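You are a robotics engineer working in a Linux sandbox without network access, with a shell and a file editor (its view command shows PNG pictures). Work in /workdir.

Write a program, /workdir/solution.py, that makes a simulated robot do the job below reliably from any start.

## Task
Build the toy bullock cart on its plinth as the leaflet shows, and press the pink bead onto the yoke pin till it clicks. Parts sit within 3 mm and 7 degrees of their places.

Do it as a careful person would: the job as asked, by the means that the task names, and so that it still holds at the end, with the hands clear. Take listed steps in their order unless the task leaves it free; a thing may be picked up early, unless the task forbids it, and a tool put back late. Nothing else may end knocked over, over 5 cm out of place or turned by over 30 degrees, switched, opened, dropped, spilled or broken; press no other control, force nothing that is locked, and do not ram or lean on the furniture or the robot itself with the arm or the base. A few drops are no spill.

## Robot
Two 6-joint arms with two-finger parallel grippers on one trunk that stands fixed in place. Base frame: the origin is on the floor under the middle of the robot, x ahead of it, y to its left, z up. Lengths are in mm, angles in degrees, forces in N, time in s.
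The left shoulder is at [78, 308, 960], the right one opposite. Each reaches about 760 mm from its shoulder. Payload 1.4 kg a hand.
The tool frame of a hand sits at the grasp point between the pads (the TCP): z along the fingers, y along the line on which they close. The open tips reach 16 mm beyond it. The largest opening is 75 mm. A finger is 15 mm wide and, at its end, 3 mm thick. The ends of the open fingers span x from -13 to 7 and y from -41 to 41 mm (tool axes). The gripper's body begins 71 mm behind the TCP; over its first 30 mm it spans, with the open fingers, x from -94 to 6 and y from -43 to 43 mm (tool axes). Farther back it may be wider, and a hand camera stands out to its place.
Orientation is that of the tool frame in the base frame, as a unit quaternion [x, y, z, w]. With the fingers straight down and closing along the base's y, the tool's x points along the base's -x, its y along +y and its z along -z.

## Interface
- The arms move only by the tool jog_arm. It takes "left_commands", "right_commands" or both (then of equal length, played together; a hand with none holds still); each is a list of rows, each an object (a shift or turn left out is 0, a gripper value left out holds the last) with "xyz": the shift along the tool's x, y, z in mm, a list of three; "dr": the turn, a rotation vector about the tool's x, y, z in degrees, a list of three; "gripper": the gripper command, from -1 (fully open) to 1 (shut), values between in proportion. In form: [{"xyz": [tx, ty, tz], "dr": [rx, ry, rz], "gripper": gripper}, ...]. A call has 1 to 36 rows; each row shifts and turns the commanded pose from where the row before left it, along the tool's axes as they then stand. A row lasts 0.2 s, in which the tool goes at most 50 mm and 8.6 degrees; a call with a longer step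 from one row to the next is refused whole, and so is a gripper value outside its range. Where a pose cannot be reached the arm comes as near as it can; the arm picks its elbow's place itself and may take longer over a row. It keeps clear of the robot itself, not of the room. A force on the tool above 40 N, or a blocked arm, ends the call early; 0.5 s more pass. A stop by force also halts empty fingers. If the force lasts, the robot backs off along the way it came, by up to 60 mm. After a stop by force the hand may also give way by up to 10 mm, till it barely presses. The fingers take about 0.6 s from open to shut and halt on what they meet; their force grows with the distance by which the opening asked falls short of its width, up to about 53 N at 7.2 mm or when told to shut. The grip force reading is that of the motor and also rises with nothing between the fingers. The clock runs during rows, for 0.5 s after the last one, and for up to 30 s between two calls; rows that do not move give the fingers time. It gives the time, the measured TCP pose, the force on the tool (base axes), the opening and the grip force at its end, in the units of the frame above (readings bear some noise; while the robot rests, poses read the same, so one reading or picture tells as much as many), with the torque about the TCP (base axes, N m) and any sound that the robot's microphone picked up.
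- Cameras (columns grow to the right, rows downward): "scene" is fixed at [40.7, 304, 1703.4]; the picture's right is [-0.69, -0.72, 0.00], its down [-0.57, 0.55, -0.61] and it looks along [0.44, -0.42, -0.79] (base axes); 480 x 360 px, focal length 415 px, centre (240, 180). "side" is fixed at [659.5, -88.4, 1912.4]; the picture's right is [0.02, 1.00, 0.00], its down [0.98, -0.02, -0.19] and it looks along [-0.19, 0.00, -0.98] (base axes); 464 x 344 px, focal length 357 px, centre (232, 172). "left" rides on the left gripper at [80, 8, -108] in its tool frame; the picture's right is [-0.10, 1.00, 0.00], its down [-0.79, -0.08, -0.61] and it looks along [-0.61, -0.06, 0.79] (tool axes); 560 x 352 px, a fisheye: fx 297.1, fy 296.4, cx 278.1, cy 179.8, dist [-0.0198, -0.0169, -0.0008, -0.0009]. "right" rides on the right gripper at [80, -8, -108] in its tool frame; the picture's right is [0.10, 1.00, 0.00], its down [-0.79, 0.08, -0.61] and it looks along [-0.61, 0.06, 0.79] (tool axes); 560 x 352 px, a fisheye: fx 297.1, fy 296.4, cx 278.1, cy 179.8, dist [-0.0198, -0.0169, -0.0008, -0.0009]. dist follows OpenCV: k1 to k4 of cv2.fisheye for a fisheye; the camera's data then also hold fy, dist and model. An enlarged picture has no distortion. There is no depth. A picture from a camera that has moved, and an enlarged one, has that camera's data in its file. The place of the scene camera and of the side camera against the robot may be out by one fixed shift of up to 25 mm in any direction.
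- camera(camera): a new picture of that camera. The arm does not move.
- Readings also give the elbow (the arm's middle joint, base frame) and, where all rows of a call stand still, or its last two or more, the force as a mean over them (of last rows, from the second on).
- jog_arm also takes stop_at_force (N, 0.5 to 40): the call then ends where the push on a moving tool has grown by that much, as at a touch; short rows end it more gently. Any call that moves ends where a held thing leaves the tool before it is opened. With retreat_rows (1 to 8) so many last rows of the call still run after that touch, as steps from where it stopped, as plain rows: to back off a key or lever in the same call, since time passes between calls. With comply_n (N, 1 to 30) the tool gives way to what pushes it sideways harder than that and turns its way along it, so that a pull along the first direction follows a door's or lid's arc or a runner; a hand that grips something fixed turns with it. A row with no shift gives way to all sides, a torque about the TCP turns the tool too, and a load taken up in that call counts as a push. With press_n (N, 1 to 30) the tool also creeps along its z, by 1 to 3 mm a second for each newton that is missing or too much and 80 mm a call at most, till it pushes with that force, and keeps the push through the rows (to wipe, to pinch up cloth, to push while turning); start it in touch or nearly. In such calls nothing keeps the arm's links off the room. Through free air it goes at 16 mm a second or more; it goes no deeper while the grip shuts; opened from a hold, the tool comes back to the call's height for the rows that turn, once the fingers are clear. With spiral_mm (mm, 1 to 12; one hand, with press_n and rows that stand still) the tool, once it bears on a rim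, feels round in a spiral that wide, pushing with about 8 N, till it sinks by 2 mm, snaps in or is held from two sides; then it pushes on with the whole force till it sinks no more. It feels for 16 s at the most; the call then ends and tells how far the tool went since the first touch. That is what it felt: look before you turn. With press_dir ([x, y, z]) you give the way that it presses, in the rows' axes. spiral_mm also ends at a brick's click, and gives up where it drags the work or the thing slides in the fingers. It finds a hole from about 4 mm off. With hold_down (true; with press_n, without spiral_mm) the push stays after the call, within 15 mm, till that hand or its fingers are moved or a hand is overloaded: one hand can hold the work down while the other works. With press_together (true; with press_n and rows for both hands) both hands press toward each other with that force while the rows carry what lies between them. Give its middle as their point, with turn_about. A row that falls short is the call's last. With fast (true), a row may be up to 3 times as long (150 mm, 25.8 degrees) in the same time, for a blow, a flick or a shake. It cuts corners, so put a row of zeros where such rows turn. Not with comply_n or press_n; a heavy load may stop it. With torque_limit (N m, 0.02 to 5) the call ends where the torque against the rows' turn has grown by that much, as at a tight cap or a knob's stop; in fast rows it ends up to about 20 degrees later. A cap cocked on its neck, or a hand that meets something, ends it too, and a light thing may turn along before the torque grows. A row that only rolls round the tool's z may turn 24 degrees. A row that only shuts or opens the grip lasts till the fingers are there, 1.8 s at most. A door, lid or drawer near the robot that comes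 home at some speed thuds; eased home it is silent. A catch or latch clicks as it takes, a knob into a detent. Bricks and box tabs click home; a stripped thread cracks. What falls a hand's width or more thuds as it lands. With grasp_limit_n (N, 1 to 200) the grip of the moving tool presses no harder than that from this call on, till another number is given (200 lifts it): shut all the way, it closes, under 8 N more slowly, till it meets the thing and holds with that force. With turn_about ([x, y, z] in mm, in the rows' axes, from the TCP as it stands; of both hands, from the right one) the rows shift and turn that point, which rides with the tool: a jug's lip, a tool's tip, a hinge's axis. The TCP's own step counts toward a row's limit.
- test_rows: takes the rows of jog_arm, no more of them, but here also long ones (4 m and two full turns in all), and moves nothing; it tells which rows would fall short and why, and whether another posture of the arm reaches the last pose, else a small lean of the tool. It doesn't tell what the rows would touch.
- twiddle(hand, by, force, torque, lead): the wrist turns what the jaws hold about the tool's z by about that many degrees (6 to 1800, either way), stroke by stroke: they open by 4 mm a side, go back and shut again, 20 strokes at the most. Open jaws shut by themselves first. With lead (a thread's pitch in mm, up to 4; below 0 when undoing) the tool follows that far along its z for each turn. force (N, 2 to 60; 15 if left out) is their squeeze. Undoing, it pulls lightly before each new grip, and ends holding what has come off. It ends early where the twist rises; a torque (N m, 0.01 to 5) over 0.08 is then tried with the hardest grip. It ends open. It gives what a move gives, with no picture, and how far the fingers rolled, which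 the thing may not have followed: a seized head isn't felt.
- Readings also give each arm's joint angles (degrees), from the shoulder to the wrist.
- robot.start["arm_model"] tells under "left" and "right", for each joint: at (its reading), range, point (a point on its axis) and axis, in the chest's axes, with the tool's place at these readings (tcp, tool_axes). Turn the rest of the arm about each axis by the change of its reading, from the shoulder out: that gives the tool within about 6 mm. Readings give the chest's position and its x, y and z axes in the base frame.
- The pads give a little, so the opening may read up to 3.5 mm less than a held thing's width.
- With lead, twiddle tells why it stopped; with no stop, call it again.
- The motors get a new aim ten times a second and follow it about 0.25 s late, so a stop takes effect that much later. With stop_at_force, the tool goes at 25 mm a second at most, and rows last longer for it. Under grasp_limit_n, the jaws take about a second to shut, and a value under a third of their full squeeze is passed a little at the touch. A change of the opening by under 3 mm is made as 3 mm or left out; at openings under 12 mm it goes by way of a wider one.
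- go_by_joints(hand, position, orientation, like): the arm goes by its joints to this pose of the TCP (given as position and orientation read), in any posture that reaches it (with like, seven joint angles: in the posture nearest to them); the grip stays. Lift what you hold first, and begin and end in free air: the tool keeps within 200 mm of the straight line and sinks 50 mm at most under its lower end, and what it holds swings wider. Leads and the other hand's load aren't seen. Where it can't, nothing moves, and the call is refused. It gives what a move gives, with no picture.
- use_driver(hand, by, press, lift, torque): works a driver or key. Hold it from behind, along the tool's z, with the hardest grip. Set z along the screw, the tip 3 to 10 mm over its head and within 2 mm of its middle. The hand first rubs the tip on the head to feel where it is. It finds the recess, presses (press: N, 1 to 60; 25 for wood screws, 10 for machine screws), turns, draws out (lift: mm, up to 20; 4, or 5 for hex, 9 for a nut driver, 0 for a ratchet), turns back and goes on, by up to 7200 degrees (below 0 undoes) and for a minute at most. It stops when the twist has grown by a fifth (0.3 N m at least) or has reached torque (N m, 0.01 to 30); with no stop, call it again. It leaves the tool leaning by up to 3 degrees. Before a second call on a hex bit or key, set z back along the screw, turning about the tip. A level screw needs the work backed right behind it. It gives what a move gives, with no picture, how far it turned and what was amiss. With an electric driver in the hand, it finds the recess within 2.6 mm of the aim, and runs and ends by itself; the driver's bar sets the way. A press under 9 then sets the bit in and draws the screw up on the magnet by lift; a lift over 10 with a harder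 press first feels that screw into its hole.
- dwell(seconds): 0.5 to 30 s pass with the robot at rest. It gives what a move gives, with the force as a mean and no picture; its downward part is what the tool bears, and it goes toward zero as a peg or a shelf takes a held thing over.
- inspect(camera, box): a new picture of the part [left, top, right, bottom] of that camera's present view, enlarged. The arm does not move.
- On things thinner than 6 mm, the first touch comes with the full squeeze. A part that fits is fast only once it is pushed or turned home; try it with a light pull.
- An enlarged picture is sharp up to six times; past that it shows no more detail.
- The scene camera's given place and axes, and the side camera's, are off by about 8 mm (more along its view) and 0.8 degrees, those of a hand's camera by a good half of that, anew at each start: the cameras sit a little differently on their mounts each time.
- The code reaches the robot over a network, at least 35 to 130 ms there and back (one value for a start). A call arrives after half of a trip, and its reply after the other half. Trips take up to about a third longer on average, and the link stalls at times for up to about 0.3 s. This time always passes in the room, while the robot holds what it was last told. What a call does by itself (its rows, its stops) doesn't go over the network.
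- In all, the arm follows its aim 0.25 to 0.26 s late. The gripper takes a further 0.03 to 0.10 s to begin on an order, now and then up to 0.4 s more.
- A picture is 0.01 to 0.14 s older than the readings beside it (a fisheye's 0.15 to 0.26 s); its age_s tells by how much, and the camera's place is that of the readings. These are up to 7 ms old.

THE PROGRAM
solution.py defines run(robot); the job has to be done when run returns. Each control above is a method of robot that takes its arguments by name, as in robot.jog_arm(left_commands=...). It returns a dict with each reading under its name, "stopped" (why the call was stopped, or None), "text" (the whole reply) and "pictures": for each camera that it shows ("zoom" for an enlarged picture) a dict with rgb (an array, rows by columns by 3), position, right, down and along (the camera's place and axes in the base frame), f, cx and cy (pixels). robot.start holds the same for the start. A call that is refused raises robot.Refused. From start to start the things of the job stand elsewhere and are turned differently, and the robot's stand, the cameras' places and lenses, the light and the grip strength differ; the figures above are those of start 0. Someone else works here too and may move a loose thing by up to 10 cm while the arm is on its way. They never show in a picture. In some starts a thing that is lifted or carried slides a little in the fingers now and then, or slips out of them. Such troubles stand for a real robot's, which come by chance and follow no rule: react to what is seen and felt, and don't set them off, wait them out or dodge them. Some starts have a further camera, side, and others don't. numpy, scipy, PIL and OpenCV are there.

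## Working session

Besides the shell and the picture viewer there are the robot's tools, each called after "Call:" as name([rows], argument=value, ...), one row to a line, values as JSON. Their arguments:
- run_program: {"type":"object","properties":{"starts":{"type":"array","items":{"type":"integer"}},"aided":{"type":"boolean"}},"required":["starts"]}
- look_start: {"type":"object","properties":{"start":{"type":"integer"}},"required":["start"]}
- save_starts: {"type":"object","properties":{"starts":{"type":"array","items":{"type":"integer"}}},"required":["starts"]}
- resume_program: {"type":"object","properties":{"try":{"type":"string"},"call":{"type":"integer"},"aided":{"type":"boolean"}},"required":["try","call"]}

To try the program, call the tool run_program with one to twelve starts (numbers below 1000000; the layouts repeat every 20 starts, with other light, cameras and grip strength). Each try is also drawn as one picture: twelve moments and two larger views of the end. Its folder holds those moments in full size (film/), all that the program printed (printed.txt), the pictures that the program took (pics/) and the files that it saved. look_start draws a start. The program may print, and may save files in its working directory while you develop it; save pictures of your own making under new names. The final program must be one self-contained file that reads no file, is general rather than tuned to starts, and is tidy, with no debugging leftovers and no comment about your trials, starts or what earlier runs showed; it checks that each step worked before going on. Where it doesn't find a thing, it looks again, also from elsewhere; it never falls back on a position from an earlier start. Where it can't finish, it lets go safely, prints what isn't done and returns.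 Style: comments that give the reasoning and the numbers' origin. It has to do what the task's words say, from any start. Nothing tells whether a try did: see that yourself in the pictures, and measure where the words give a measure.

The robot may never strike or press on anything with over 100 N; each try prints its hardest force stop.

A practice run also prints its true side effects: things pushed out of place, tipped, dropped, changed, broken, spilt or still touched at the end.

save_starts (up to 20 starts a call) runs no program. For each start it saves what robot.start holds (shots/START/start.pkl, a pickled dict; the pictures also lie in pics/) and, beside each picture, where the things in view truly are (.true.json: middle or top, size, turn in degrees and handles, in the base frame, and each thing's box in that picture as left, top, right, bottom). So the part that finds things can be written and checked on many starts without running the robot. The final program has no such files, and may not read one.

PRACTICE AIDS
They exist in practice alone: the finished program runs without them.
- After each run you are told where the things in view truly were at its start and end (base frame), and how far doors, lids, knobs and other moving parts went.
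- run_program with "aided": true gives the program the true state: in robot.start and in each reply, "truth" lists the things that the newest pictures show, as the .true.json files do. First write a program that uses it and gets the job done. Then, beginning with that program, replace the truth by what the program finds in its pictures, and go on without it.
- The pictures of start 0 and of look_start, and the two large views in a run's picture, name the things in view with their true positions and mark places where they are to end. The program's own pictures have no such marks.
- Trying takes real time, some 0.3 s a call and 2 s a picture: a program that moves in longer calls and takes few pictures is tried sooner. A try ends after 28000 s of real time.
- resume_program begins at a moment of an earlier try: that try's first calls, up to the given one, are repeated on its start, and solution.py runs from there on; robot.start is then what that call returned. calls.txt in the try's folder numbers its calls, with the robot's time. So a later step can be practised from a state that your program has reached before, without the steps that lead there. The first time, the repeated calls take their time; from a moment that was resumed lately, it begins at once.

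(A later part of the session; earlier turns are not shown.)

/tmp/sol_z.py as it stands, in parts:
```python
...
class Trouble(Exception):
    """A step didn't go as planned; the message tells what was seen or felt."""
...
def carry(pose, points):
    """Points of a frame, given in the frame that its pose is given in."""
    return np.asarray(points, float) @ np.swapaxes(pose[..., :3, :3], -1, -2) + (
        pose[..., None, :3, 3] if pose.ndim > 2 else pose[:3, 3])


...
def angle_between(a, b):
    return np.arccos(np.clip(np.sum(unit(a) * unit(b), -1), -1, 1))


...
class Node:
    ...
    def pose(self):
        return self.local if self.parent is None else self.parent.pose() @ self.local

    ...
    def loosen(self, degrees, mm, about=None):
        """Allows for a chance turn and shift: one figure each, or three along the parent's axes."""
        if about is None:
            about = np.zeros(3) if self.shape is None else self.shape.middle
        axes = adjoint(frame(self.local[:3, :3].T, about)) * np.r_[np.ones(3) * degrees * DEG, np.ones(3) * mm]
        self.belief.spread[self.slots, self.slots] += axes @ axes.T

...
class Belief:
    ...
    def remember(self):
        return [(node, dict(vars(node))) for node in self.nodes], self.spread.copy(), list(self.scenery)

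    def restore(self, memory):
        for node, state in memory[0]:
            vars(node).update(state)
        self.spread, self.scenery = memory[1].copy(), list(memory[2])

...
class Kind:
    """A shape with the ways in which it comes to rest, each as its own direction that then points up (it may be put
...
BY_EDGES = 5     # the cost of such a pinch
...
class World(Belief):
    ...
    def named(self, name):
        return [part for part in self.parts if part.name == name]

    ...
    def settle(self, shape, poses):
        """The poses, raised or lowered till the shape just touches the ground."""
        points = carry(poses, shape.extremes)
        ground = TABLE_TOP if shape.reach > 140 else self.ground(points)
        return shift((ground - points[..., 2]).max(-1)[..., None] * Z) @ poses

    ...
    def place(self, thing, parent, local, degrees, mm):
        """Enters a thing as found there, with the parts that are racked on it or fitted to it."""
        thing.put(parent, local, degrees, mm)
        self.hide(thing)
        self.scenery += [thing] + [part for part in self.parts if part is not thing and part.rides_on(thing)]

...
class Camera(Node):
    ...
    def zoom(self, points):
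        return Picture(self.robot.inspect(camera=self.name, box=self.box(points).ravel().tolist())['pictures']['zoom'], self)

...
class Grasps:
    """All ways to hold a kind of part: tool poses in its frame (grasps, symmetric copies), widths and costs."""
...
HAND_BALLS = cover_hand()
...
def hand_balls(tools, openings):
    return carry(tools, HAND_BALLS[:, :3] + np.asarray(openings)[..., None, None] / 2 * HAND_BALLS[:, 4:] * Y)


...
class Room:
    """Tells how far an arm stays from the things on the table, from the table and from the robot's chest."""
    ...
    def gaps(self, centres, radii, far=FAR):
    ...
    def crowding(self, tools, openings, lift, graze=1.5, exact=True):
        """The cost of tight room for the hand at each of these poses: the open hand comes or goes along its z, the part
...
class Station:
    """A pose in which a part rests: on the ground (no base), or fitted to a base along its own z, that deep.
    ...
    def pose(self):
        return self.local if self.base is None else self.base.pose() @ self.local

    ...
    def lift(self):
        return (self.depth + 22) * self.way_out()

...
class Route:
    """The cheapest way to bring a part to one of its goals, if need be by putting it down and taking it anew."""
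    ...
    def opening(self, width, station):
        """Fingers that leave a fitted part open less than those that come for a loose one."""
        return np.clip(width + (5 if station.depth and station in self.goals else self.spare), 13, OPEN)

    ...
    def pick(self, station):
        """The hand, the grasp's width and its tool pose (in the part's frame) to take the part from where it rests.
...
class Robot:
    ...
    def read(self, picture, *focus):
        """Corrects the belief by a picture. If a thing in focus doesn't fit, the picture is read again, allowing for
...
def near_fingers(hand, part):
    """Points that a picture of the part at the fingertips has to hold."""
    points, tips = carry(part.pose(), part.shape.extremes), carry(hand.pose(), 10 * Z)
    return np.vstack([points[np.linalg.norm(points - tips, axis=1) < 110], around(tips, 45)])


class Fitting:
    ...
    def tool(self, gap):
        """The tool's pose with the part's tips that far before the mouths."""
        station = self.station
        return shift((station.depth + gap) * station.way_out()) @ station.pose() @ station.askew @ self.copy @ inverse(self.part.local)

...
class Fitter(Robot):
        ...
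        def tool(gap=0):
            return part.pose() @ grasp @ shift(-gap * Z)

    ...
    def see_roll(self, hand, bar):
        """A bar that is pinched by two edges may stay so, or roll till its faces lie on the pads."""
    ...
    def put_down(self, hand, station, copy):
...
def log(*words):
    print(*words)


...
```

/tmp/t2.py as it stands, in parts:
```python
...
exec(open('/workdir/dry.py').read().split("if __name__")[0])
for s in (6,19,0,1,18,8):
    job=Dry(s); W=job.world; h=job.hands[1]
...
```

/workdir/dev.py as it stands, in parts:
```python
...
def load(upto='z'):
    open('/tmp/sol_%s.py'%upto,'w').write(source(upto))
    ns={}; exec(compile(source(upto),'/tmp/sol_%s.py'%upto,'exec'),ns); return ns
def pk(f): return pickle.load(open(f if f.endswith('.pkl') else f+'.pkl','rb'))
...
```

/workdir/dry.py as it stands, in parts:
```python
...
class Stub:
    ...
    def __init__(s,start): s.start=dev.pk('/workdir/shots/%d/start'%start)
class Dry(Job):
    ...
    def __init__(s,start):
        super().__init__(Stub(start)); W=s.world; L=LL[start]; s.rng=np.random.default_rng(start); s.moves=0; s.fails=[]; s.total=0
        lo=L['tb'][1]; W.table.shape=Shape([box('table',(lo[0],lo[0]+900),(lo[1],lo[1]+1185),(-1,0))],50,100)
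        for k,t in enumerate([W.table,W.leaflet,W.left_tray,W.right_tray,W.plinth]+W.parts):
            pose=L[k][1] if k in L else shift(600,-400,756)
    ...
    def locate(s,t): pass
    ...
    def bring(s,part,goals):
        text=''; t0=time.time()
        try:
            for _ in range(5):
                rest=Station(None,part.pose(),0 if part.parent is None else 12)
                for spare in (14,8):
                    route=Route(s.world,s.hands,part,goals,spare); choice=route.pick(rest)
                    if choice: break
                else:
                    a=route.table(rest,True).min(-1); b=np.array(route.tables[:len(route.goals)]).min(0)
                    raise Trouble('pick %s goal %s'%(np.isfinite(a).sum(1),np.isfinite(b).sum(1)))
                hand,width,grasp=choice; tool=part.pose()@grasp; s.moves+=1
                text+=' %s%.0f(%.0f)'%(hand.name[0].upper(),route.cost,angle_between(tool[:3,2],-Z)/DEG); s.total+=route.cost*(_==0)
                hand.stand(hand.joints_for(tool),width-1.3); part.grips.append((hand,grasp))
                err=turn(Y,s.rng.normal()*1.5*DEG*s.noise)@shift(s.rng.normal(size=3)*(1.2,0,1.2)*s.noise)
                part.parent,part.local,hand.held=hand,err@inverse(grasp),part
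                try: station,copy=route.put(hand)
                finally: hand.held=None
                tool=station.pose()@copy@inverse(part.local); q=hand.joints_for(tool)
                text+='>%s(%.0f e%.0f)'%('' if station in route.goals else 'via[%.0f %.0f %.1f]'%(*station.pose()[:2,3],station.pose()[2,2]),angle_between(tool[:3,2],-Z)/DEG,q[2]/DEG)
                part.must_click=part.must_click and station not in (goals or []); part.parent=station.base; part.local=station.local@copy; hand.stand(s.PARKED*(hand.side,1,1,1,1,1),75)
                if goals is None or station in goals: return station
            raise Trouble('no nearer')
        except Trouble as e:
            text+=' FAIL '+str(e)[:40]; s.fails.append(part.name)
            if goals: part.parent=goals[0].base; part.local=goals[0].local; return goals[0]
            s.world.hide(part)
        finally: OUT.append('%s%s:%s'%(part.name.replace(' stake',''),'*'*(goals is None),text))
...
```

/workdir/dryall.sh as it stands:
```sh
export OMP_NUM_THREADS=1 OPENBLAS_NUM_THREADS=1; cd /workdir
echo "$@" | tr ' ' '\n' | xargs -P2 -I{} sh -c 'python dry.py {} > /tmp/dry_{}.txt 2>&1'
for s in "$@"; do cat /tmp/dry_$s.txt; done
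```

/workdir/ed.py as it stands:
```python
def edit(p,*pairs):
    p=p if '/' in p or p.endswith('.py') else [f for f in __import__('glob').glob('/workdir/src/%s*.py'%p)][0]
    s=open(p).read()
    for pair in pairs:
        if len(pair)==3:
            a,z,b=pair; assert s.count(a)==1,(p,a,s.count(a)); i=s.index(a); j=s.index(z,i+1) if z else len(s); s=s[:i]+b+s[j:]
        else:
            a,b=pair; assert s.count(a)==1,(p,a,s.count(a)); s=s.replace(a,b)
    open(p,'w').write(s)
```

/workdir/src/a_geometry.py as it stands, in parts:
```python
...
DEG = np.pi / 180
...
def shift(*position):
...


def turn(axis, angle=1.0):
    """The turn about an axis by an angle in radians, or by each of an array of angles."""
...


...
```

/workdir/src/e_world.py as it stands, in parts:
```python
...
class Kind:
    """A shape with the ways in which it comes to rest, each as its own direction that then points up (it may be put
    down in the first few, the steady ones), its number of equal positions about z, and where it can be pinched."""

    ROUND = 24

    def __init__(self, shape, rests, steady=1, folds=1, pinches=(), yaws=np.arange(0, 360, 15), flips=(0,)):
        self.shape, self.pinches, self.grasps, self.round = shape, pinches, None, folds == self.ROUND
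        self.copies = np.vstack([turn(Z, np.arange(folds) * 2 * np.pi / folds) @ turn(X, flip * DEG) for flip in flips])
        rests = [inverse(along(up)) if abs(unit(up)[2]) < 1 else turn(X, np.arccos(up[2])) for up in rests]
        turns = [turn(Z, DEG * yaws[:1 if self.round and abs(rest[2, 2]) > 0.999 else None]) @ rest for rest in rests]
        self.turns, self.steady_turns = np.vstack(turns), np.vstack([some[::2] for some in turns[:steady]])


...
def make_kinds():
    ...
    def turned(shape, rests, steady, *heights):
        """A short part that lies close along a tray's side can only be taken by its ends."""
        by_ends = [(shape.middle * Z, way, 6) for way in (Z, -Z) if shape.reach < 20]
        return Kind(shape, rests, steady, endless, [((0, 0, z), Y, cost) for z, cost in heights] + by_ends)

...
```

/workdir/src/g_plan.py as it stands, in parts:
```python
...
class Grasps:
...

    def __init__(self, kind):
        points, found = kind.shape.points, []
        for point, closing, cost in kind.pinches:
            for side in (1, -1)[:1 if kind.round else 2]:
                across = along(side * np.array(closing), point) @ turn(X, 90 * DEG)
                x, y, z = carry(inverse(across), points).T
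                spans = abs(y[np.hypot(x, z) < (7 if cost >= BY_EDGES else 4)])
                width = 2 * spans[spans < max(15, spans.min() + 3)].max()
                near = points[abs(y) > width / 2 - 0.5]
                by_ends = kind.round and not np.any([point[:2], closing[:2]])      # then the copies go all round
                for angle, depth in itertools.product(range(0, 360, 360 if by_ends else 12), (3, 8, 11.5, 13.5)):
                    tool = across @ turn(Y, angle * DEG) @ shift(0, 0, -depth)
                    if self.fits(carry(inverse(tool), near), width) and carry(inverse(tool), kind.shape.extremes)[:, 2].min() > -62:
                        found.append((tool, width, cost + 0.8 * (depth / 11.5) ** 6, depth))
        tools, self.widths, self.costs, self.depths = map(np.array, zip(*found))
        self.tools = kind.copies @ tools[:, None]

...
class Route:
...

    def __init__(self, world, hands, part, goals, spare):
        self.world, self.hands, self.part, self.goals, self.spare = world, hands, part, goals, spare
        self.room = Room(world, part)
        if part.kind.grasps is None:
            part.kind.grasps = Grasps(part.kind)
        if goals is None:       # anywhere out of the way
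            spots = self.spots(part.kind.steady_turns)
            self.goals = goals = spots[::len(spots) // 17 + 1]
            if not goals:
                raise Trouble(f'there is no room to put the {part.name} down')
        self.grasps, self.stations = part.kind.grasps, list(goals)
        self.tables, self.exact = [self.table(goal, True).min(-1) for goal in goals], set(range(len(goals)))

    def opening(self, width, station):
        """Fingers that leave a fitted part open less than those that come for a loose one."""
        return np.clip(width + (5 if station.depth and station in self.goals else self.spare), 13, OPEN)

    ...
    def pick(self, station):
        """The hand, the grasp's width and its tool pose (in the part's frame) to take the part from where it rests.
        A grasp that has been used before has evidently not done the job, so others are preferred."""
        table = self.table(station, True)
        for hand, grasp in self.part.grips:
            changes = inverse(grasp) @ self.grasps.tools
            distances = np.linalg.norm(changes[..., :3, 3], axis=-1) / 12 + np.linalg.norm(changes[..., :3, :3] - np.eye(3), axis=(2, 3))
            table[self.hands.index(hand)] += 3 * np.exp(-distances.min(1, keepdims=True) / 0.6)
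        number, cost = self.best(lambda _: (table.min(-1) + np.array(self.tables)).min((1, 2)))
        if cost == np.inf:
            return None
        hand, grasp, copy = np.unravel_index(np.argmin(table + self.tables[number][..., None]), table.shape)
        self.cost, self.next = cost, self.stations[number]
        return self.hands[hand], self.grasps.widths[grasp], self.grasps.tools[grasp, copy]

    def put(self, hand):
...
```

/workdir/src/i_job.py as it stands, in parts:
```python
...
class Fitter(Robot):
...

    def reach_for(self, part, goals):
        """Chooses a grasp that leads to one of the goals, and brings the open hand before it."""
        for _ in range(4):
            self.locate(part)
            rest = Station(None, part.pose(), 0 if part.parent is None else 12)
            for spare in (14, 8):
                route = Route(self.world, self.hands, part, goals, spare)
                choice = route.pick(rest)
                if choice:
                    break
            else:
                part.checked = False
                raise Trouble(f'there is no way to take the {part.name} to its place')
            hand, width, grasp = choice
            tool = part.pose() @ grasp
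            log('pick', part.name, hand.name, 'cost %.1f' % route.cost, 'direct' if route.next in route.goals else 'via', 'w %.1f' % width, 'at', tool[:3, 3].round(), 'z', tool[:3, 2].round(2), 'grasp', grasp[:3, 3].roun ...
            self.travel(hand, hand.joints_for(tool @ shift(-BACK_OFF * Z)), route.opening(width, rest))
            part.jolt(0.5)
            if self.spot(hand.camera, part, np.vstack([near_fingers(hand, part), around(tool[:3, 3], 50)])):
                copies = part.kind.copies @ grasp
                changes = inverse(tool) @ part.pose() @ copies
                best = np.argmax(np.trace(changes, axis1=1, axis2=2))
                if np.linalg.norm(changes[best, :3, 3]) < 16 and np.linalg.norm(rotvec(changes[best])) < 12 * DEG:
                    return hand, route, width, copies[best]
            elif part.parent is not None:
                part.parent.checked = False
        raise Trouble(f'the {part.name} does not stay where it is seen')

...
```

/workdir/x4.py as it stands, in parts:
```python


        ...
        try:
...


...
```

View /workdir/v/a.png

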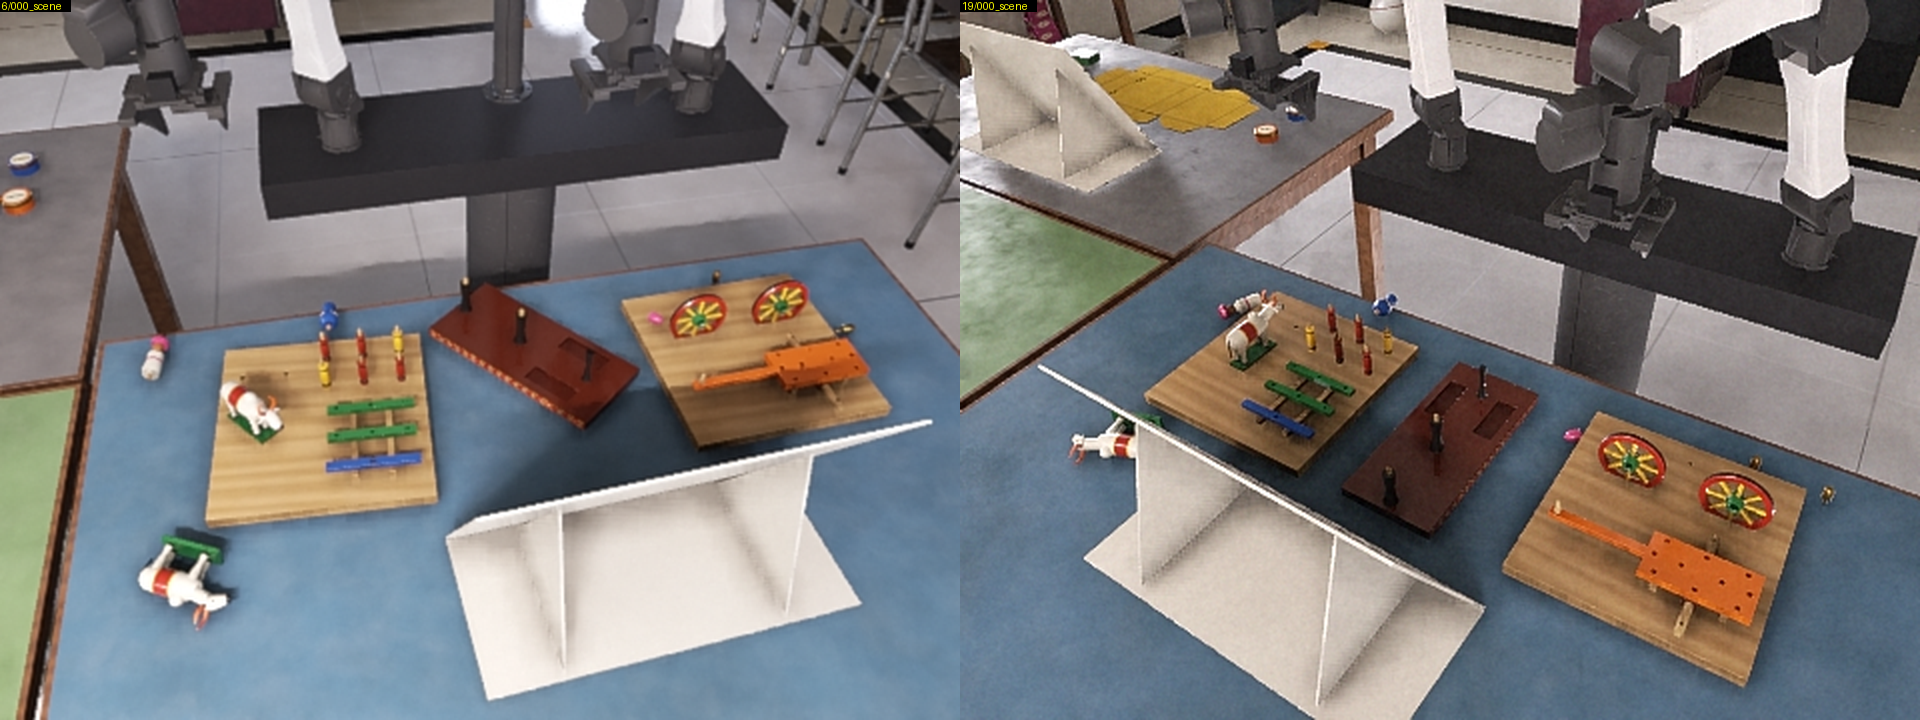

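```bash
cd /workdir; cat > /tmp/e3.py <<'E'
import sys; sys.path.insert(0,'/workdir')
from ed import edit
edit('e',
 ("by_ends = [(shape.middle * Z, way, 6)","by_ends = [(shape.middle * Z, way, 4.5)"),
 ('''    return {
        'leaflet\'''','''    # Of a bullock that lies far off, the arm may reach only the upper edge of the base, and that only aslant.
    by_base = [((-2, 7.5 * side, 3.3), (0, side * np.sin(angle * DEG), np.cos(angle * DEG)), BY_EDGES + angle / 5)
               for side in (1, -1) for angle in (25, 38, 48, 56)]
    return {
        'leaflet\''''),
 ('''for x in (19.9, -24) for y in (-7, 0, 7)]),''','''for x in (19.9, -24) for y in (-7, 0, 7)] + by_base),'''))
edit('g',
 ("found.append((tool, width, cost + 0.8 * (depth / 11.5) ** 6, depth))","found.append((tool, width, cost + 0.8 * (depth / 11.5) ** 6, depth, cost >= BY_EDGES))"),
 ("tools, self.widths, self.costs, self.depths = map","tools, self.widths, self.costs, self.depths, self.by_edges = map"),
 ('''        self.cost, self.next = cost, self.stations[number]
''','''        self.cost, self.next = cost, self.stations[number]  # DEV
        self.pivot = self.grasps.depths[grasp] * Z if self.grasps.by_edges[grasp] else None
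'''),
 ('''        self.room = Room(world, part)
''','''        self.room, self.pivot = Room(world, part), None       # the point of the tool about which a part pinched aslant rolls
'''))
edit('i',
 ('''        if not -4.5 < hand.width - width < 2.5:         # the pads give by up to 3.5 mm
''','''        if not (width - 4.5 if route.pivot is None else 3) < hand.width < width + 2.5:         # the pads give by up to 3.5 mm
'''),
 ('    def see_roll(self, hand, bar):','    def put_down(','''    def see_roll(self, hand, pivot):
        """A bar or a base that is pinched aslant may stay so, or roll till its faces lie on the pads."""
        world, part = self.world, hand.held
        period, sliding = (np.pi, 2.5) if part.name == 'bullock' else (np.pi / 2, 0.7)
        tilt = (np.arctan2(part.local[1, 2], part.local[1, 1]) + (period - np.pi) / 2) % period - period / 2
        picture, before, tries = hand.camera.zoom(near_fingers(hand, part)), world.remember(), []
        for roll in np.linspace(0, tilt, int(abs(tilt) / (8 * DEG)) + 2):
            part.local = shift(pivot) @ turn(part.local[:3, 0], roll) @ shift(-pivot) @ part.local
            part.loosen(3, sliding)
            tries.append((self.read(picture, part).support.get(part, 0), world.remember()))
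            log('   roll', round(roll / DEG), 'of', round(tilt / DEG), round(tries[-1][0], 2), 'left', round(np.arctan2(part.local[1, 2], part.local[1, 1]) / DEG, 1))
            world.restore(before)
        world.restore(max(tries, key=lambda one: one[0])[1])

'''),
 ('''                if part.name in ('rail', 'yoke'):
                    self.see_roll(hand, part)
''','''                if route.pivot is not None:
                    self.see_roll(hand, route.pivot)
'''))
E
python /tmp/e3.py; sed -n '/^def turn/,/^def /p' src/a_geometry.py; sed -i 's/for s in (6,19,0,1,18,8)/for s in (6,19)/' /tmp/t2.py; python /tmp/t2.py
```

```text
def turn(axis, angle=1.0):
    """The turn about an axis by an angle in radians, or by each of an array of angles."""
    vector = np.asarray(angle, float)[..., None] * np.asarray(axis, float)
    return frame(Rotation.from_rotvec(vector.reshape(-1, 3)).as_matrix().reshape(vector.shape[:-1] + (3, 3)))


def inverse(pose):
6 [ 756.93 -543.37  753.03] x axis [0.45 0.9  0.01] z axis [ 0.89 -0.44  0.08] radial [ 0.94 -0.33  0.  ] in tray [ 216.49 -146.22   -3.12]
  n 2114 ik 41 awk 41
   gap 5.0 awk 3.2 q [-23.  78.  41.  17.  -1.  93.] lean 43 grasp [-2. 18. -5.] low 5.0 [-6. -0. 14.] crowd [0.48]
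   gap 4.4 awk 3.5 q [-20.  78.  41.  20. -16.  96.] lean 44 grasp [ 1. 18. -5.] low 4.4 [ 5. -0. 14.] crowd [0.77]
   gap 4.3 awk 3.3 q [-18.  78.  41.  17.   7. -84.] lean 44 grasp [-5. 18. -5.] low 4.3 [ 5.  0. 14.] crowd [1.54]
   gap 3.6 awk 2.9 q [-22.  77.  44.  15.  22. -86.] lean 48 grasp [-7. 17. -4.] low 3.6 [ 5.  0. 14.] crowd [1.53]
   gap 3.5 awk 3.6 q [-23.  79.  40.  18.  -1.  93.] lean 43 grasp [-2. 17. -4.] low 3.5 [-6. -0. 14.] crowd [0.95]
   gap 3.0 awk 3.8 q [-20.  79.  39.  20. -16.  96.] lean 44 grasp [ 0. 16. -4.] low 3.0 [ 5. -0. 14.] crowd [1.28]
19 [ 768.27 -393.5   754.07] x axis [ 0.32 -0.95 -0.02] z axis [0.95 0.32 0.03] radial [ 0.99 -0.13  0.  ] in tray [ 221.76 -104.17   -2.11]
  n 2114 ik 181 awk 179
   gap 8.0 awk 4.3 q [-14.  78.  38.  24.  10.  66.] lean 41 grasp [ -5. -18.  -5.] low 8.4 [ 5. -0. 14.] crowd [0.]
   gap 7.8 awk 3.7 q [  -9.   71.   53.   20.   18. -112.] lean 40 grasp [ -2. -18.  -5.] low 9.0 [ 5.  0. 14.] crowd [0.16]
   gap 7.7 awk 1.0 q [-10.  70.  56.   9.  -3.  69.] lean 45 grasp [ -7. -17.  -4.] low 7.7 [ 5. -0. 14.] crowd [0.03]
   gap 7.5 awk 3.7 q [  -9.   72.   52.   20.   18. -112.] lean 40 grasp [ -2. -17.  -4.] low 7.5 [ 5.  0. 14.] crowd [0.19]
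   gap 7.0 awk 1.3 q [ -7.  68.  64.  -0. -17.  71.] lean 51 grasp [-10. -16.  -3.] low 7.0 [ 5. -0. 14.] crowd [0.22]
   gap 6.9 awk 4.8 q [-14.  79.  37.  24.  10.  66.] lean 41 grasp [ -4. -16.  -4.] low 6.9 [ 5. -0. 14.] crowd [0.12]
```

```bash
cd /workdir; sed -i 's/by_base = \[((-2, 7.5 \* side/by_base = [((-2, 5.5 * side/' src/e_world.py; bash dryall.sh 6 19 | cut -c1-1400; cat > plan.json <<'E'
{"limit":9000,"all":{"patience":4,"skip":1}}
E
python build.py x4.py; cat fake.py | head -60
```

```text
== 6 moves 23 total 126 fails [] 70 s
   plinth to [435. -85. 740.] [  0.   0. -75.] cost 139 stay 255 of 61 | plinth: R0(6)>(8 e82) | bullock: R1(17)>(20 e70) | bullock: R45(44)>via[481 -484 0.0](40 e79) R15(39)>via[573 -447 1.0](78 e97) R1(18)>(20 e102) | bed: L5(30)>(29 e90) | wheel: L0(6)>(19 e88) | wheel: L1(0)>(32 e84) | linchpin: L3(8)>(5 e81) | linchpin: L23(12)>via[480 266 0.0](12 e90) L10(36)>(55 e70) | driver: R4(49)>(41 e91) | churn: R6(30)>(66 e80) | yellow: R1(6)>(6 e78) | yellow: R1(18)>(17 e73) | red: R0(6)>(5 e76) | red: R0(6)>(8 e67) | red: R0(18)>(18 e67) | red: R1(18)>(19 e95) | rail: R4(6)>(4 e71) | rail: R10(13)>(15 e63) | yoke: R14(28)>(27 e88) | bead: L8(12)>(77 e75)
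== 19 moves 22 total 115 fails ['bead', 'bead'] 85 s
   plinth to [486. -15. 740.] [  0.   0. -34.] cost 201 stay 361 of 26 | bead*: FAIL pick [0 0] goal [60 58] | plinth: R5(30)>(31 e55) | bullock: R8(19)>via[437 -507 1.0](19 e86) R0(16)>(16 e75) | bullock: R40(45)>via[456 -380 0.0](44 e126) R15(39)>via[547 -343 1.0](78 e123) R1(23)>(22 e55) | bed: L5(18)>(17 e69) | wheel: L0(6)>(6 e67) | wheel: L0(6)>(9 e72) | linchpin: L5(8)>(8 e66) | linchpin: L1(4)>(6 e62) | driver: R6(7)>(78 e137) | churn: R8(31)>(64 e91) | yellow: R1(30)>(31 e94) | yellow: R2(30)>(32 e73) | red: R0(6)>(5 e71) | red: R0(18)>(19 e64) | red: R1(18)>(21 e67) | red: R2(42)>(43 e74) | rail: R4(6)>(6 e68) | rail: R10(13)>(14 e66) | yoke: R15(28)>(26 e47) | bead: FAIL pick [0 0] goal [15 27]
"""offline stand-in: exact kinematics + constant error, ray-cast pictures, parts stick to the fingers"""
import sys,time; sys.path.insert(0,'/workdir')
import dev,numpy as np,cv2,pickle
NS=dev.load(); globals().update(NS)
class Fake:
    class Refused(Exception): pass
    def __init__(s,start,render=True):
        s.start=dev.pk('/workdir/shots/%d/start'%start); s.W=W=World(); L=dev.pk('/workdir/layouts')[start]; s.t=0; s.render=render; s.n=0
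        lo=L['tb'][1]; W.table.shape=Shape([box('table',(lo[0],lo[0]+900),(lo[1],lo[1]+1185),(-1,0))],50,100)
        for k,t in enumerate([W.table,W.leaflet,W.left_tray,W.right_tray,W.plinth]+W.parts):
            t.parent=None; t.local=L[k][1] if k in L else shift(680,-520,740); W.scenery.append(t)
        s.h={n:Hand(W,s,n) for n in('left','right')}; rng=np.random.default_rng(start)
        for h in s.h.values():
            h.errors=np.r_[h.LASTING*rng.normal(size=6)*.7*render,np.zeros(6)]; h.stand(h.joints,75); h.cmd=link_poses(h.side,h.joints)[-1]; h.q=h.joints.copy(); h.w=75
        s.fixed={n:camera_pose(p) for n,p in s.start['pictures'].items()}
    def reply(s):
        r=dict(stopped=None,text='',t=s.t)
        for n,h in s.h.items():
            T=link_poses(h.side,h.q)[-1]; q=(h.q/DEG).round(1)
            r.update({n+'_position':T[:3,3],n+'_orientation':Rotation.from_matrix(T[:3,:3]).as_quat(),n+'_grip_width':h.w,n+'_ft_force':np.zeros(3),n+'_joint angles':[-h.side*q[0],q[1],0,q[2],q[3],90+h.side*q[4],-h.side*q[5]]})
        for n,h in s.h.items(): h.take_in(r)
        return r
    def jog_arm(s,**k):
        for n,h in s.h.items():
            h.n=TICK*np.random.normal(size=6)*s.render; hist=[]
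            for row in k.get(n+'_commands',[]):
                assert np.linalg.norm(row.get('xyz',0))<=50 and np.linalg.norm(row.get('dr',0))<=8.6
                h.cmd=h.cmd@small_pose(np.r_[np.array(row.get('dr',[0,0,0]))*DEG,row.get('xyz',[0,0,0])]); q=joints_for(h.side,h.cmd); s.t+=.2
                if np.all(np.isfinite(q)): hist.append(q)
                if 'gripper' in row and len(hist): h.q=np.clip(h.q,q-BAND+h.n,q+BAND+h.n)
                if 'gripper' in row:
                    s.reply(); w=75*(1-row['gripper'])/2
                    if w>h.w and h.held: h.held.hand_over(None); h.held=None
                    if w<h.w and not h.held:
                        for t in s.W.parts+[s.W.plinth]:
                            x,y,z=carry(inverse(h.pose())@t.pose(),t.shape.points).T; b,f,i,_=finger_spans(z); m=(z<16)&(z>-60)&(x>b)&(x<f)&(abs(y)<h.w/2+1)
                            if m.sum()>5 and (y-i)[m].max()-(y+i)[m].min()>w:
                                hi,lo=(y-i)[m].max(),(y+i)[m].min(); w=hi-lo; t.hand_over(h); t.local=shift(0,-(hi+lo)/2,0)@t.local; h.held=t; break
                    h.w=w; s.t+=.5
            if hist:
                H=np.array([getattr(h,'c0',hist[0])]+hist+hist[-1:]*2); h.c0=hist[-1]
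                for a,b,c in zip(H,H[1:],H[2:]):
                    q=.2*a+.6*b+.2*c; h.q=h.q+np.where((b-a)*(c-b)<-1e-5,.7,1)*(np.clip(h.q,q-BAND+h.n,q+BAND+h.n)-h.q)
        s.t+=.6; return s.reply()
    def dwell(s,seconds): s.t+=seconds; return s.reply()
    def inspect(s,camera,box):
        p=s.start['pictures'][camera]; b=np.array(box,float).reshape(2,2)-[p['cx'],p['cy']]; s.t+=.1
        if camera in s.h:
            h=s.h[camera]; given=h.reading@h.camera.mount; true=h.pose()@h.camera.mount; size=np.array([560,560])
            c=np.array([(x,y) for x in b[:,0] for y in b[:,1]]); r=np.linalg.norm(c,axis=1,keepdims=True); c=c/r*np.tan(np.minimum(r/p['f'],1.1))
        else: given=s.fixed[camera]; true=shift(8,-10,5)@given; size=np.array(p['rgb'].shape[1::-1]); c=b/p['f']
        f=(size/np.ptp(c,axis=0)).min(); cc=size/2-f*(c.min(0)+c.max(0))/2; im=np.zeros((size[1],size[0],3),np.uint8)
        if s.render:
            px=np.argwhere(np.ones(size[::-1]//2))[:,::-1]*2+1.; rays=unit(np.c_[(px-cc)/f,np.ones(len(px))])@true[:3,:3].T; D=np.full(len(px),1e5); C=np.full((len(px),3),120.)
            for t in s.W.scenery:
                v=t.middle()-true[:3,3]; d=np.linalg.norm(v); m=np.flatnonzero(rays@v>(np.sqrt(d*d-t.shape.reach**2) if d>t.shape.reach else -1e9))
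                if len(m):
                    dist,_,pa,no=Stage([(t.shape,t.pose())],true[:3,3]).cast(rays[m]); k=dist<D[m]; D[m[k]]=dist[k]; C[m[k]]=PAINT_TABLE[pa[k],:3]*(.75+.35*abs(no[k]@unit([.3,.2,1])))[:,None]
            im=cv2.resize(cv2.GaussianBlur(np.clip(C,0,255).reshape(*size[::-1]//2,3),(0,0),.5),tuple(size),interpolation=cv2.INTER_CUBIC).clip(0,255).astype(np.uint8)
        return dict(pictures=dict(zoom=dict(rgb=im,f=f,cx=cc[0],cy=cc[1],position=given[:3,3],right=given[:3,0],down=given[:3,1],along=given[:3,2])))
```

```bash
cd /workdir; python - <<'E'
import json,glob,sys; sys.path.insert(0,'/workdir')
import dev,numpy as np
LL=dev.pk('/workdir/layouts')
for s in range(20):
    seen={}
    for f in glob.glob(f'shots/{s}/pics/*.true.json'):
        t=json.load(open(f)); t=t if isinstance(t,list) else t.get('things',t)
        for x in t:
            if any(w in x['name'] for w in ('bead','linch')): seen[(x['name'],tuple(x.get('centre',x.get('top'))))]=x
    out=[]
    for (n,c),x in sorted(seen.items()):
        g=[]
        for t in (2,3):
            q=np.linalg.inv(LL[s][t][1])@np.r_[c,1]; g.append((abs(q[:2])-(140,135)).max())
        out.append('%s %s yaw %s tilt %s gap %.0f'%(n[-8:],c,x.get('yaw'),x.get('tilt'),min(g)))
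    print(s,' | '.join(out))
E
```

```text
0 linchpin (416.0, 55.0, 755.0) yaw 15.0 tilt 2 gap 26 | linchpin (542.0, 373.0, 755.0) yaw 55.0 tilt 2 gap 22
1 linchpin (442.0, 191.0, 761.0) yaw -15.0 tilt 5 gap -36 | linchpin (537.0, 113.0, 755.0) yaw -44.0 tilt 2 gap 39
2 linchpin (386.0, 473.0, 755.0) yaw -66.0 tilt 2 gap 24 | linchpin (490.0, 464.0, 755.0) yaw -10.0 tilt 2 gap 15
3 linchpin (469.0, 56.0, 755.0) yaw -153.0 tilt 2 gap 25 | linchpin (503.0, 370.0, 755.0) yaw -48.0 tilt 2 gap 19
4 linchpin (377.0, 110.0, 746.0) yaw 78.0 tilt 90 gap 30 | linchpin (421.0, 424.0, 746.0) yaw 171.0 tilt 90 gap 25
5 linchpin (445.0, 373.0, 755.0) yaw 97.0 tilt 2 gap 16 | linchpin (529.0, 416.0, 755.0) yaw -170.0 tilt 2 gap 28
6 linchpin (396.0, 226.0, 755.0) yaw 1.0 tilt 2 gap 15 | linchpin (529.0, 372.0, 746.0) yaw 3.0 tilt 90 gap 27
7 linchpin (385.0, 380.0, 760.0) yaw 90.0 tilt 0 gap -31 | linchpin (505.0, 472.0, 755.0) yaw -149.0 tilt 2 gap 22
8 linchpin (335.0, 407.0, 746.0) yaw 52.0 tilt 90 gap 25 | linchpin (358.0, 173.0, 755.0) yaw 12.0 tilt 2 gap 51
9 linchpin (462.0, 517.0, 755.0) yaw -62.0 tilt 2 gap 17 | linchpin (481.0, 214.0, 755.0) yaw 8.0 tilt 2 gap 16
10 linchpin (373.0, 522.0, 755.0) yaw 48.0 tilt 2 gap 23 | linchpin (409.0, 205.0, 755.0) yaw -153.0 tilt 2 gap 24
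11 linchpin (428.0, 372.0, 760.0) yaw -45.0 tilt 3 gap 2 | linchpin (525.0, 80.0, 746.0) yaw -24.0 tilt 90 gap 21
12 linchpin (304.0, 470.0, 755.0) yaw 117.0 tilt 2 gap 19 | linchpin (348.0, 467.0, 755.0) yaw -8.0 tilt 2 gap 16
13 linchpin (423.0, 474.0, 755.0) yaw -148.0 tilt 2 gap 26 | linchpin (484.0, 464.0, 755.0) yaw -116.0 tilt 2 gap 15
14 linchpin (382.0, 327.0, 746.0) yaw 84.0 tilt 90 gap 27 | linchpin (405.0, 470.0, 755.0) yaw -43.0 tilt 2 gap 21
15 linchpin (481.0, 547.0, 746.0) yaw 170.0 tilt 90 gap 27 | linchpin (492.0, 206.0, 755.0) yaw -23.0 tilt 2 gap 42
16 linchpin (325.0, 159.0, 755.0) yaw 113.0 tilt 2 gap 34 | linchpin (339.0, 393.0, 760.0) yaw 87.0 tilt 0 gap -28
17 linchpin (299.0, 282.0, 755.0) yaw -95.0 tilt 0 gap 9 | linchpin (309.0, 163.0, 755.0) yaw -172.0 tilt 2 gap 19
18 linchpin (402.0, 362.0, 760.0) yaw -71.0 tilt 2 gap 1 | linchpin (501.0, 539.0, 746.0) yaw 144.0 tilt 90 gap 29
19 linchpin (397.0, 335.0, 755.0) yaw 13.0 tilt 2 gap 5 | linchpin (404.0, 422.0, 755.0) yaw -150.0 tilt 2 gap 23
```

```bash
cd /workdir; grep -h "find bead" runs/027_start9/log.txt runs/027_start4/log.txt runs/025_start2/log.txt runs/025_start5/log.txt runs/023_start*/log.txt runs/026_start13/log.txt | cut -c1-150; python - <<'E'
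import cv2,numpy as np
ims=[]
for s in range(20):
    im=cv2.imread(f'shots/{s}/pics/000_scene.png'); 
    import glob
    best=None
    for f in glob.glob(f'shots/{s}/pics/000_s*.png'):
        im=cv2.imread(f).astype(float); b,g,r=cv2.split(cv2.GaussianBlur(im,(0,0),1.2))
        sc=np.minimum(r-g,(b-g)*2.5)
        import json,sys; sys.path.insert(0,'/workdir')
        c=json.load(open(f[:-4]+'.json')); 
        A=np.array([c['right'],c['down'],c['along']]); yy,xx=np.mgrid[:im.shape[0],:im.shape[1]]
        rays=np.dstack([(xx-c['cx'])/c['f'],(yy-c['cy'])/c['f'],np.ones_like(xx)])@A; P=np.array(c['position'])+rays*((750-c['position'][2])/rays[...,2:])
        sc[~((P[...,0]>230)&(P[...,0]<750)&(P[...,1]>20)&(P[...,1]<650))]=-99
        y,x=np.unravel_index(sc.argmax(),sc.shape)
        if best is None or sc.max()>best[0]: best=(sc.max(),cv2.getRectSubPix(im.astype(np.uint8),(50,50),(float(x),float(y))),P[y,x])
    t=cv2.resize(best[1],(300,300),interpolation=cv2.INTER_CUBIC); cv2.putText(t,'%d %.0f %.0f'%(s,*best[2][:2]),(4,20),0,.7,(0,255,255),2); ims.append(t)
cv2.imwrite('v/a.png',np.vstack([np.hstack(ims[i:i+5]) for i in range(0,20,5)]))
E
```

```text
[6 6/19]     find bead True (array([305., 306., 747.]), array([0.2 , 0.94, 0.27])) ['599 0.71 175', '606 0.67 146']
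[16 37/55]     find bead True (array([296., 299., 748.]), array([-0.35,  0.94, -0.  ])) ['764 0.61 164', '641 0.44 61']
[127 265/307]     find bead True (array([297., 300., 749.]), array([-0.34,  0.93,  0.09])) ['729 0.62 159', '720 0.61 159']
[143 286/327]     find bead True (array([301., 301., 748.]), array([-0.02,  1.  ,  0.09])) ['620 0.75 256', '611 0.74 252']
[6 7/19]     find bead True (array([439., 228., 763.]), array([ 0.39,  0.91, -0.11])) ['725 0.81 371', '753 0.80 345']
[16 36/53]     find bead True (array([422., 247., 765.]), array([ 0.18, -0.98,  0.06])) ['765 0.78 361', '715 0.77 335']
[193 345/395]     find bead True (array([ 412., -158.,  833.]), array([-0.  ,  0.01,  1.  ])) ['794 0.79 334', '756 0.76 292']
[222 389/457]     find bead False  []
[6 7/13]     find bead True (array([377., 285., 763.]), array([-0.67,  0.73,  0.12])) ['764 0.72 274', '747 0.72 264']
[16 40/47]     find bead True (array([369., 287., 765.]), array([ 0.53, -0.85,  0.01])) ['685 0.82 352', '596 0.82 350']
[801 1333/2263]     find bead True (array([372., 284., 766.]), array([ 0.54, -0.84,  0.03])) ['853 0.78 351', '777 0.78 349']
[6 6/15]     find bead True (array([510., 239., 764.]), array([-0.6 , -0.79,  0.08])) ['679 0.77 299', '644 0.74 224']
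[16 39/48]     find bead True (array([506., 241., 764.]), array([0.69, 0.73, 0.01])) ['610 0.78 281', '639 0.78 278']
[6 6/18]     find bead True (array([388., 117., 748.]), array([-0.37, -0.93,  0.04])) ['793 0.72 282', '789 0.72 276']
[16 37/60]     find bead True (array([397., 116., 749.]), array([ 0.16, -0.98,  0.13])) ['853 0.80 388', '766 0.80 382']
[6 7/15]     find bead True (array([421., 278., 764.]), array([-0.57,  0.82,  0.07])) ['694 0.73 262', '630 0.73 257']
[19 37/48]     find bead True (array([428., 284., 764.]), array([ 0.67, -0.75,  0.02])) ['660 0.83 332', '692 0.69 206']
[6 6/11]     find bead True (array([365., 200., 748.]), array([0.09, 1.  , 0.02])) ['763 0.78 328', '765 0.74 299']
[16 36/38]     find bead True (array([363., 199., 748.]), array([-0.32,  0.95,  0.04])) ['763 0.80 367', '829 0.80 365']
```

View /workdir/v/a.png

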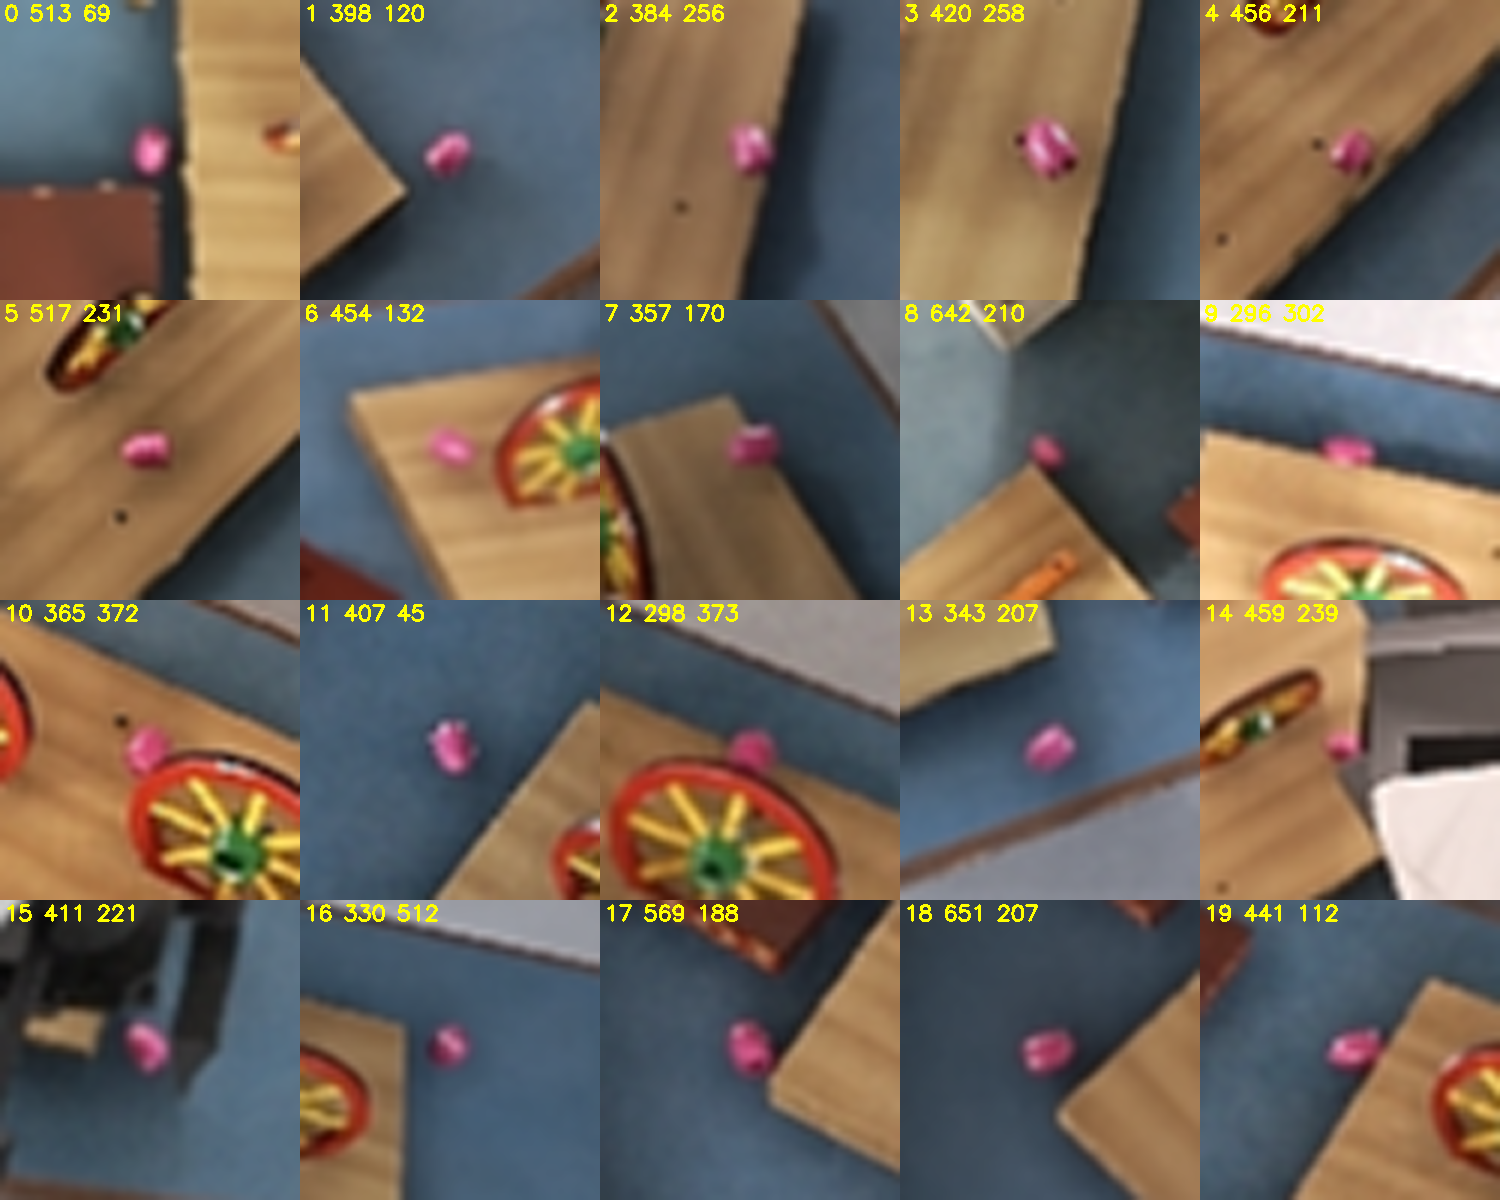

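```bash
cd /workdir; cat > /tmp/e4.py <<'E'
import sys; sys.path.insert(0,'/workdir')
from ed import edit
edit('e',
 ('''    down in the first few, the steady ones), its number of equal positions about z, and where it can be pinched."""''',
  '''    down in the first few, the steady ones), its number of equal positions about z, and where it can be pinched.
    The makeshift pinches are good only for bringing it to a better place."""'''),
 ('''yaws=np.arange(0, 360, 15), flips=(0,)):
        self.shape, self.pinches, self.grasps, self.round = shape, pinches, None, folds == self.ROUND
''','''yaws=np.arange(0, 360, 15), flips=(0,), makeshifts=()):
        self.shape, self.pinches, self.makeshifts, self.grasps, self.round = shape, pinches, makeshifts, {}, folds == self.ROUND
'''),
 ('''        """A short part that lies close along''','''    # Of a bullock that lies''','''        """A part that lies close by a tray's side can only be taken aslant or, if it is short, by its ends."""
        aslant = [((0, 0, heights[0][0]), (0, np.cos(angle * DEG), side * np.sin(angle * DEG)), BY_EDGES)
                  for side in (1, -1) for angle in (22, 45, 68)]
        by_ends = [(shape.middle * Z, way, BY_EDGES) for way in (Z, -Z) if shape.reach < 20]
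        return Kind(shape, rests, steady, endless, [((0, 0, z), Y, cost) for z, cost in heights], makeshifts=aslant + by_ends)

'''),
 ('for y in (-7, 0, 7)] + by_base),','for y in (-7, 0, 7)], makeshifts=by_base),'))
edit('g',
 ('''    def __init__(self, kind):
        points, found = kind.shape.points, []
        for point, closing, cost in kind.pinches:''','''    def __init__(self, kind, pinches):
        points, found = kind.shape.points, []
        for point, closing, cost in pinches:'''),
 ('''    def __init__(self, world, hands, part, goals, spare):''','''    def __init__(self, world, hands, part, goals, spare, makeshift=False):'''),
 ('''        if part.kind.grasps is None:
            part.kind.grasps = Grasps(part.kind)
''','''        if makeshift not in part.kind.grasps:
            part.kind.grasps[makeshift] = Grasps(part.kind, part.kind.makeshifts if makeshift else part.kind.pinches)
'''),
 ('self.grasps, self.stations = part.kind.grasps, list(goals)','self.grasps, self.stations = part.kind.grasps[makeshift], list(goals)'),
 ('''        """The hand, the grasp's width and its tool pose (in the part's frame) to take the part from where it rests.
''','''        """How tight the room is, the hand, the grasp's width and its tool pose (in the part's frame) to take the part.
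'''),
 ('''        return self.hands[hand], self.grasps.widths[grasp], self.grasps.tools[grasp, copy]
''','''        width, tool = self.grasps.widths[grasp], self.grasps.tools[grasp, copy]
        tightness = self.room.crowding(station.pose() @ tool[None], self.opening(width[None], station), station.lift())[0]
        return tightness, self.hands[hand], width, tool
'''))
edit('i',
 ('''    def reach_for(self, part, goals):''','''            tool = part.pose() @ grasp
''','''    def choose_grasp(self, part, goals):
        """The route, hand, width and grasp. Where room is tight, the fingers open less, or take the part to a better
        place first."""
        rest, options = Station(None, part.pose(), 0 if part.parent is None else 12), []
        for spare, makeshift, drawback in ((14, False, 0), (8, False, 1.5), (9, True, 3.5))[:2 + (len(part.kind.makeshifts) > 0)]:
            if all(cost > 2 + drawback for cost, _ in options):
                route = Route(self.world, self.hands, part, None if makeshift else goals, spare, makeshift)
                choice = route.pick(rest)
                options += [(choice[0] + drawback, (route, *choice[1:]))] if choice else []
        if not options:
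            part.checked = False
            raise Trouble(f'there is no way to take the {part.name} to its place')
        log('   tightness', [round(option[0], 1) for option in options])
        return min(options, key=lambda option: option[0])[1]

    def reach_for(self, part, goals):
        """Chooses a grasp that leads to one of the goals, and brings the open hand before it."""
        for _ in range(4):
            self.locate(part)
            route, hand, width, grasp = self.choose_grasp(part, goals)
'''),
 ('route.opening(width, rest))','route.opening(width))'),
 ('if route.pivot is not None:','if route.pivot is not None and not part.kind.round:'))
edit('g',
 ('    def opening(self, width, station):','    def opening(self, width, station=None):'),
 ('(5 if station.depth and station in self.goals else self.spare)','(5 if station in self.goals and station.depth else self.spare)'))
edit('dry.py',
 ("                rest=Station(None,part.pose(),0 if part.parent is None else 12)","; tool=part.pose()@grasp","                route,hand,width,grasp=s.choose_grasp(part,goals); text+='' if route.spare==14 else ' s%d'%route.spare"),
 ("'' if station in route.goals else","'' if goals and station in goals else"))
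E
python /tmp/e4.py; grep -n "\.grasps\b" src/* hook.py | grep -v "self.grasps\|route.grasps"; cat > /tmp/t3.py <<'E'
import sys; sys.path.insert(0,'/workdir'); sys.argv=['x']
exec(open('/workdir/dry.py').read().split("if __name__")[0])
job=Dry(9); W=job.world
for name in ('bead','linchpin'):
  part=W.named(name)[0]; goals=dict(job.steps)[name]
  for side in (0,1):
    for a in (0,20,35,50,70,90,135,250):
        R=turn(Z,a*DEG)@turn(Y,90*DEG); pts=carry(R,part.shape.points)
        loc=shift(-140-pts[:,0].max()-0.3,100,0)@R if side==0 else shift(0,-135-pts[:,1].max()-.3,0)@R
        part.parent=None; part.local=W.settle(part.shape,W.left_tray.pose()@loc); t=time.time()
        try:
            route,hand,width,grasp=job.choose_grasp(part,None); tool=part.pose()@grasp
            g=route.room.gaps(hand_balls(tool[None],route.opening(width[None])),HAND_BALLS[:,3],8)
            print(name,side,a,'spare',route.spare,'w %.0f'%width,'skew %.0f'%(np.arcsin(abs(grasp[2,1]))/DEG),'lean %.0f'%(angle_between(tool[:3,2],-Z)/DEG),'gap',g,'tip z %.1f'%(carry(tool,16*Z)[2]-740),'%.1f s'%(time.time()-t))
        except Trouble as e: print(name,side,a,e)
E
python /tmp/t3.py
```

```text
src/g_plan.py:203:        if makeshift not in part.kind.grasps:
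src/g_plan.py:204:            part.kind.grasps[makeshift] = Grasps(part.kind, part.kind.makeshifts if makeshift else part.kind.pinches)
Still running in the background as job /tmp/bash_jobs.1000/4bb1ce38c7bb (pid 8454).
```

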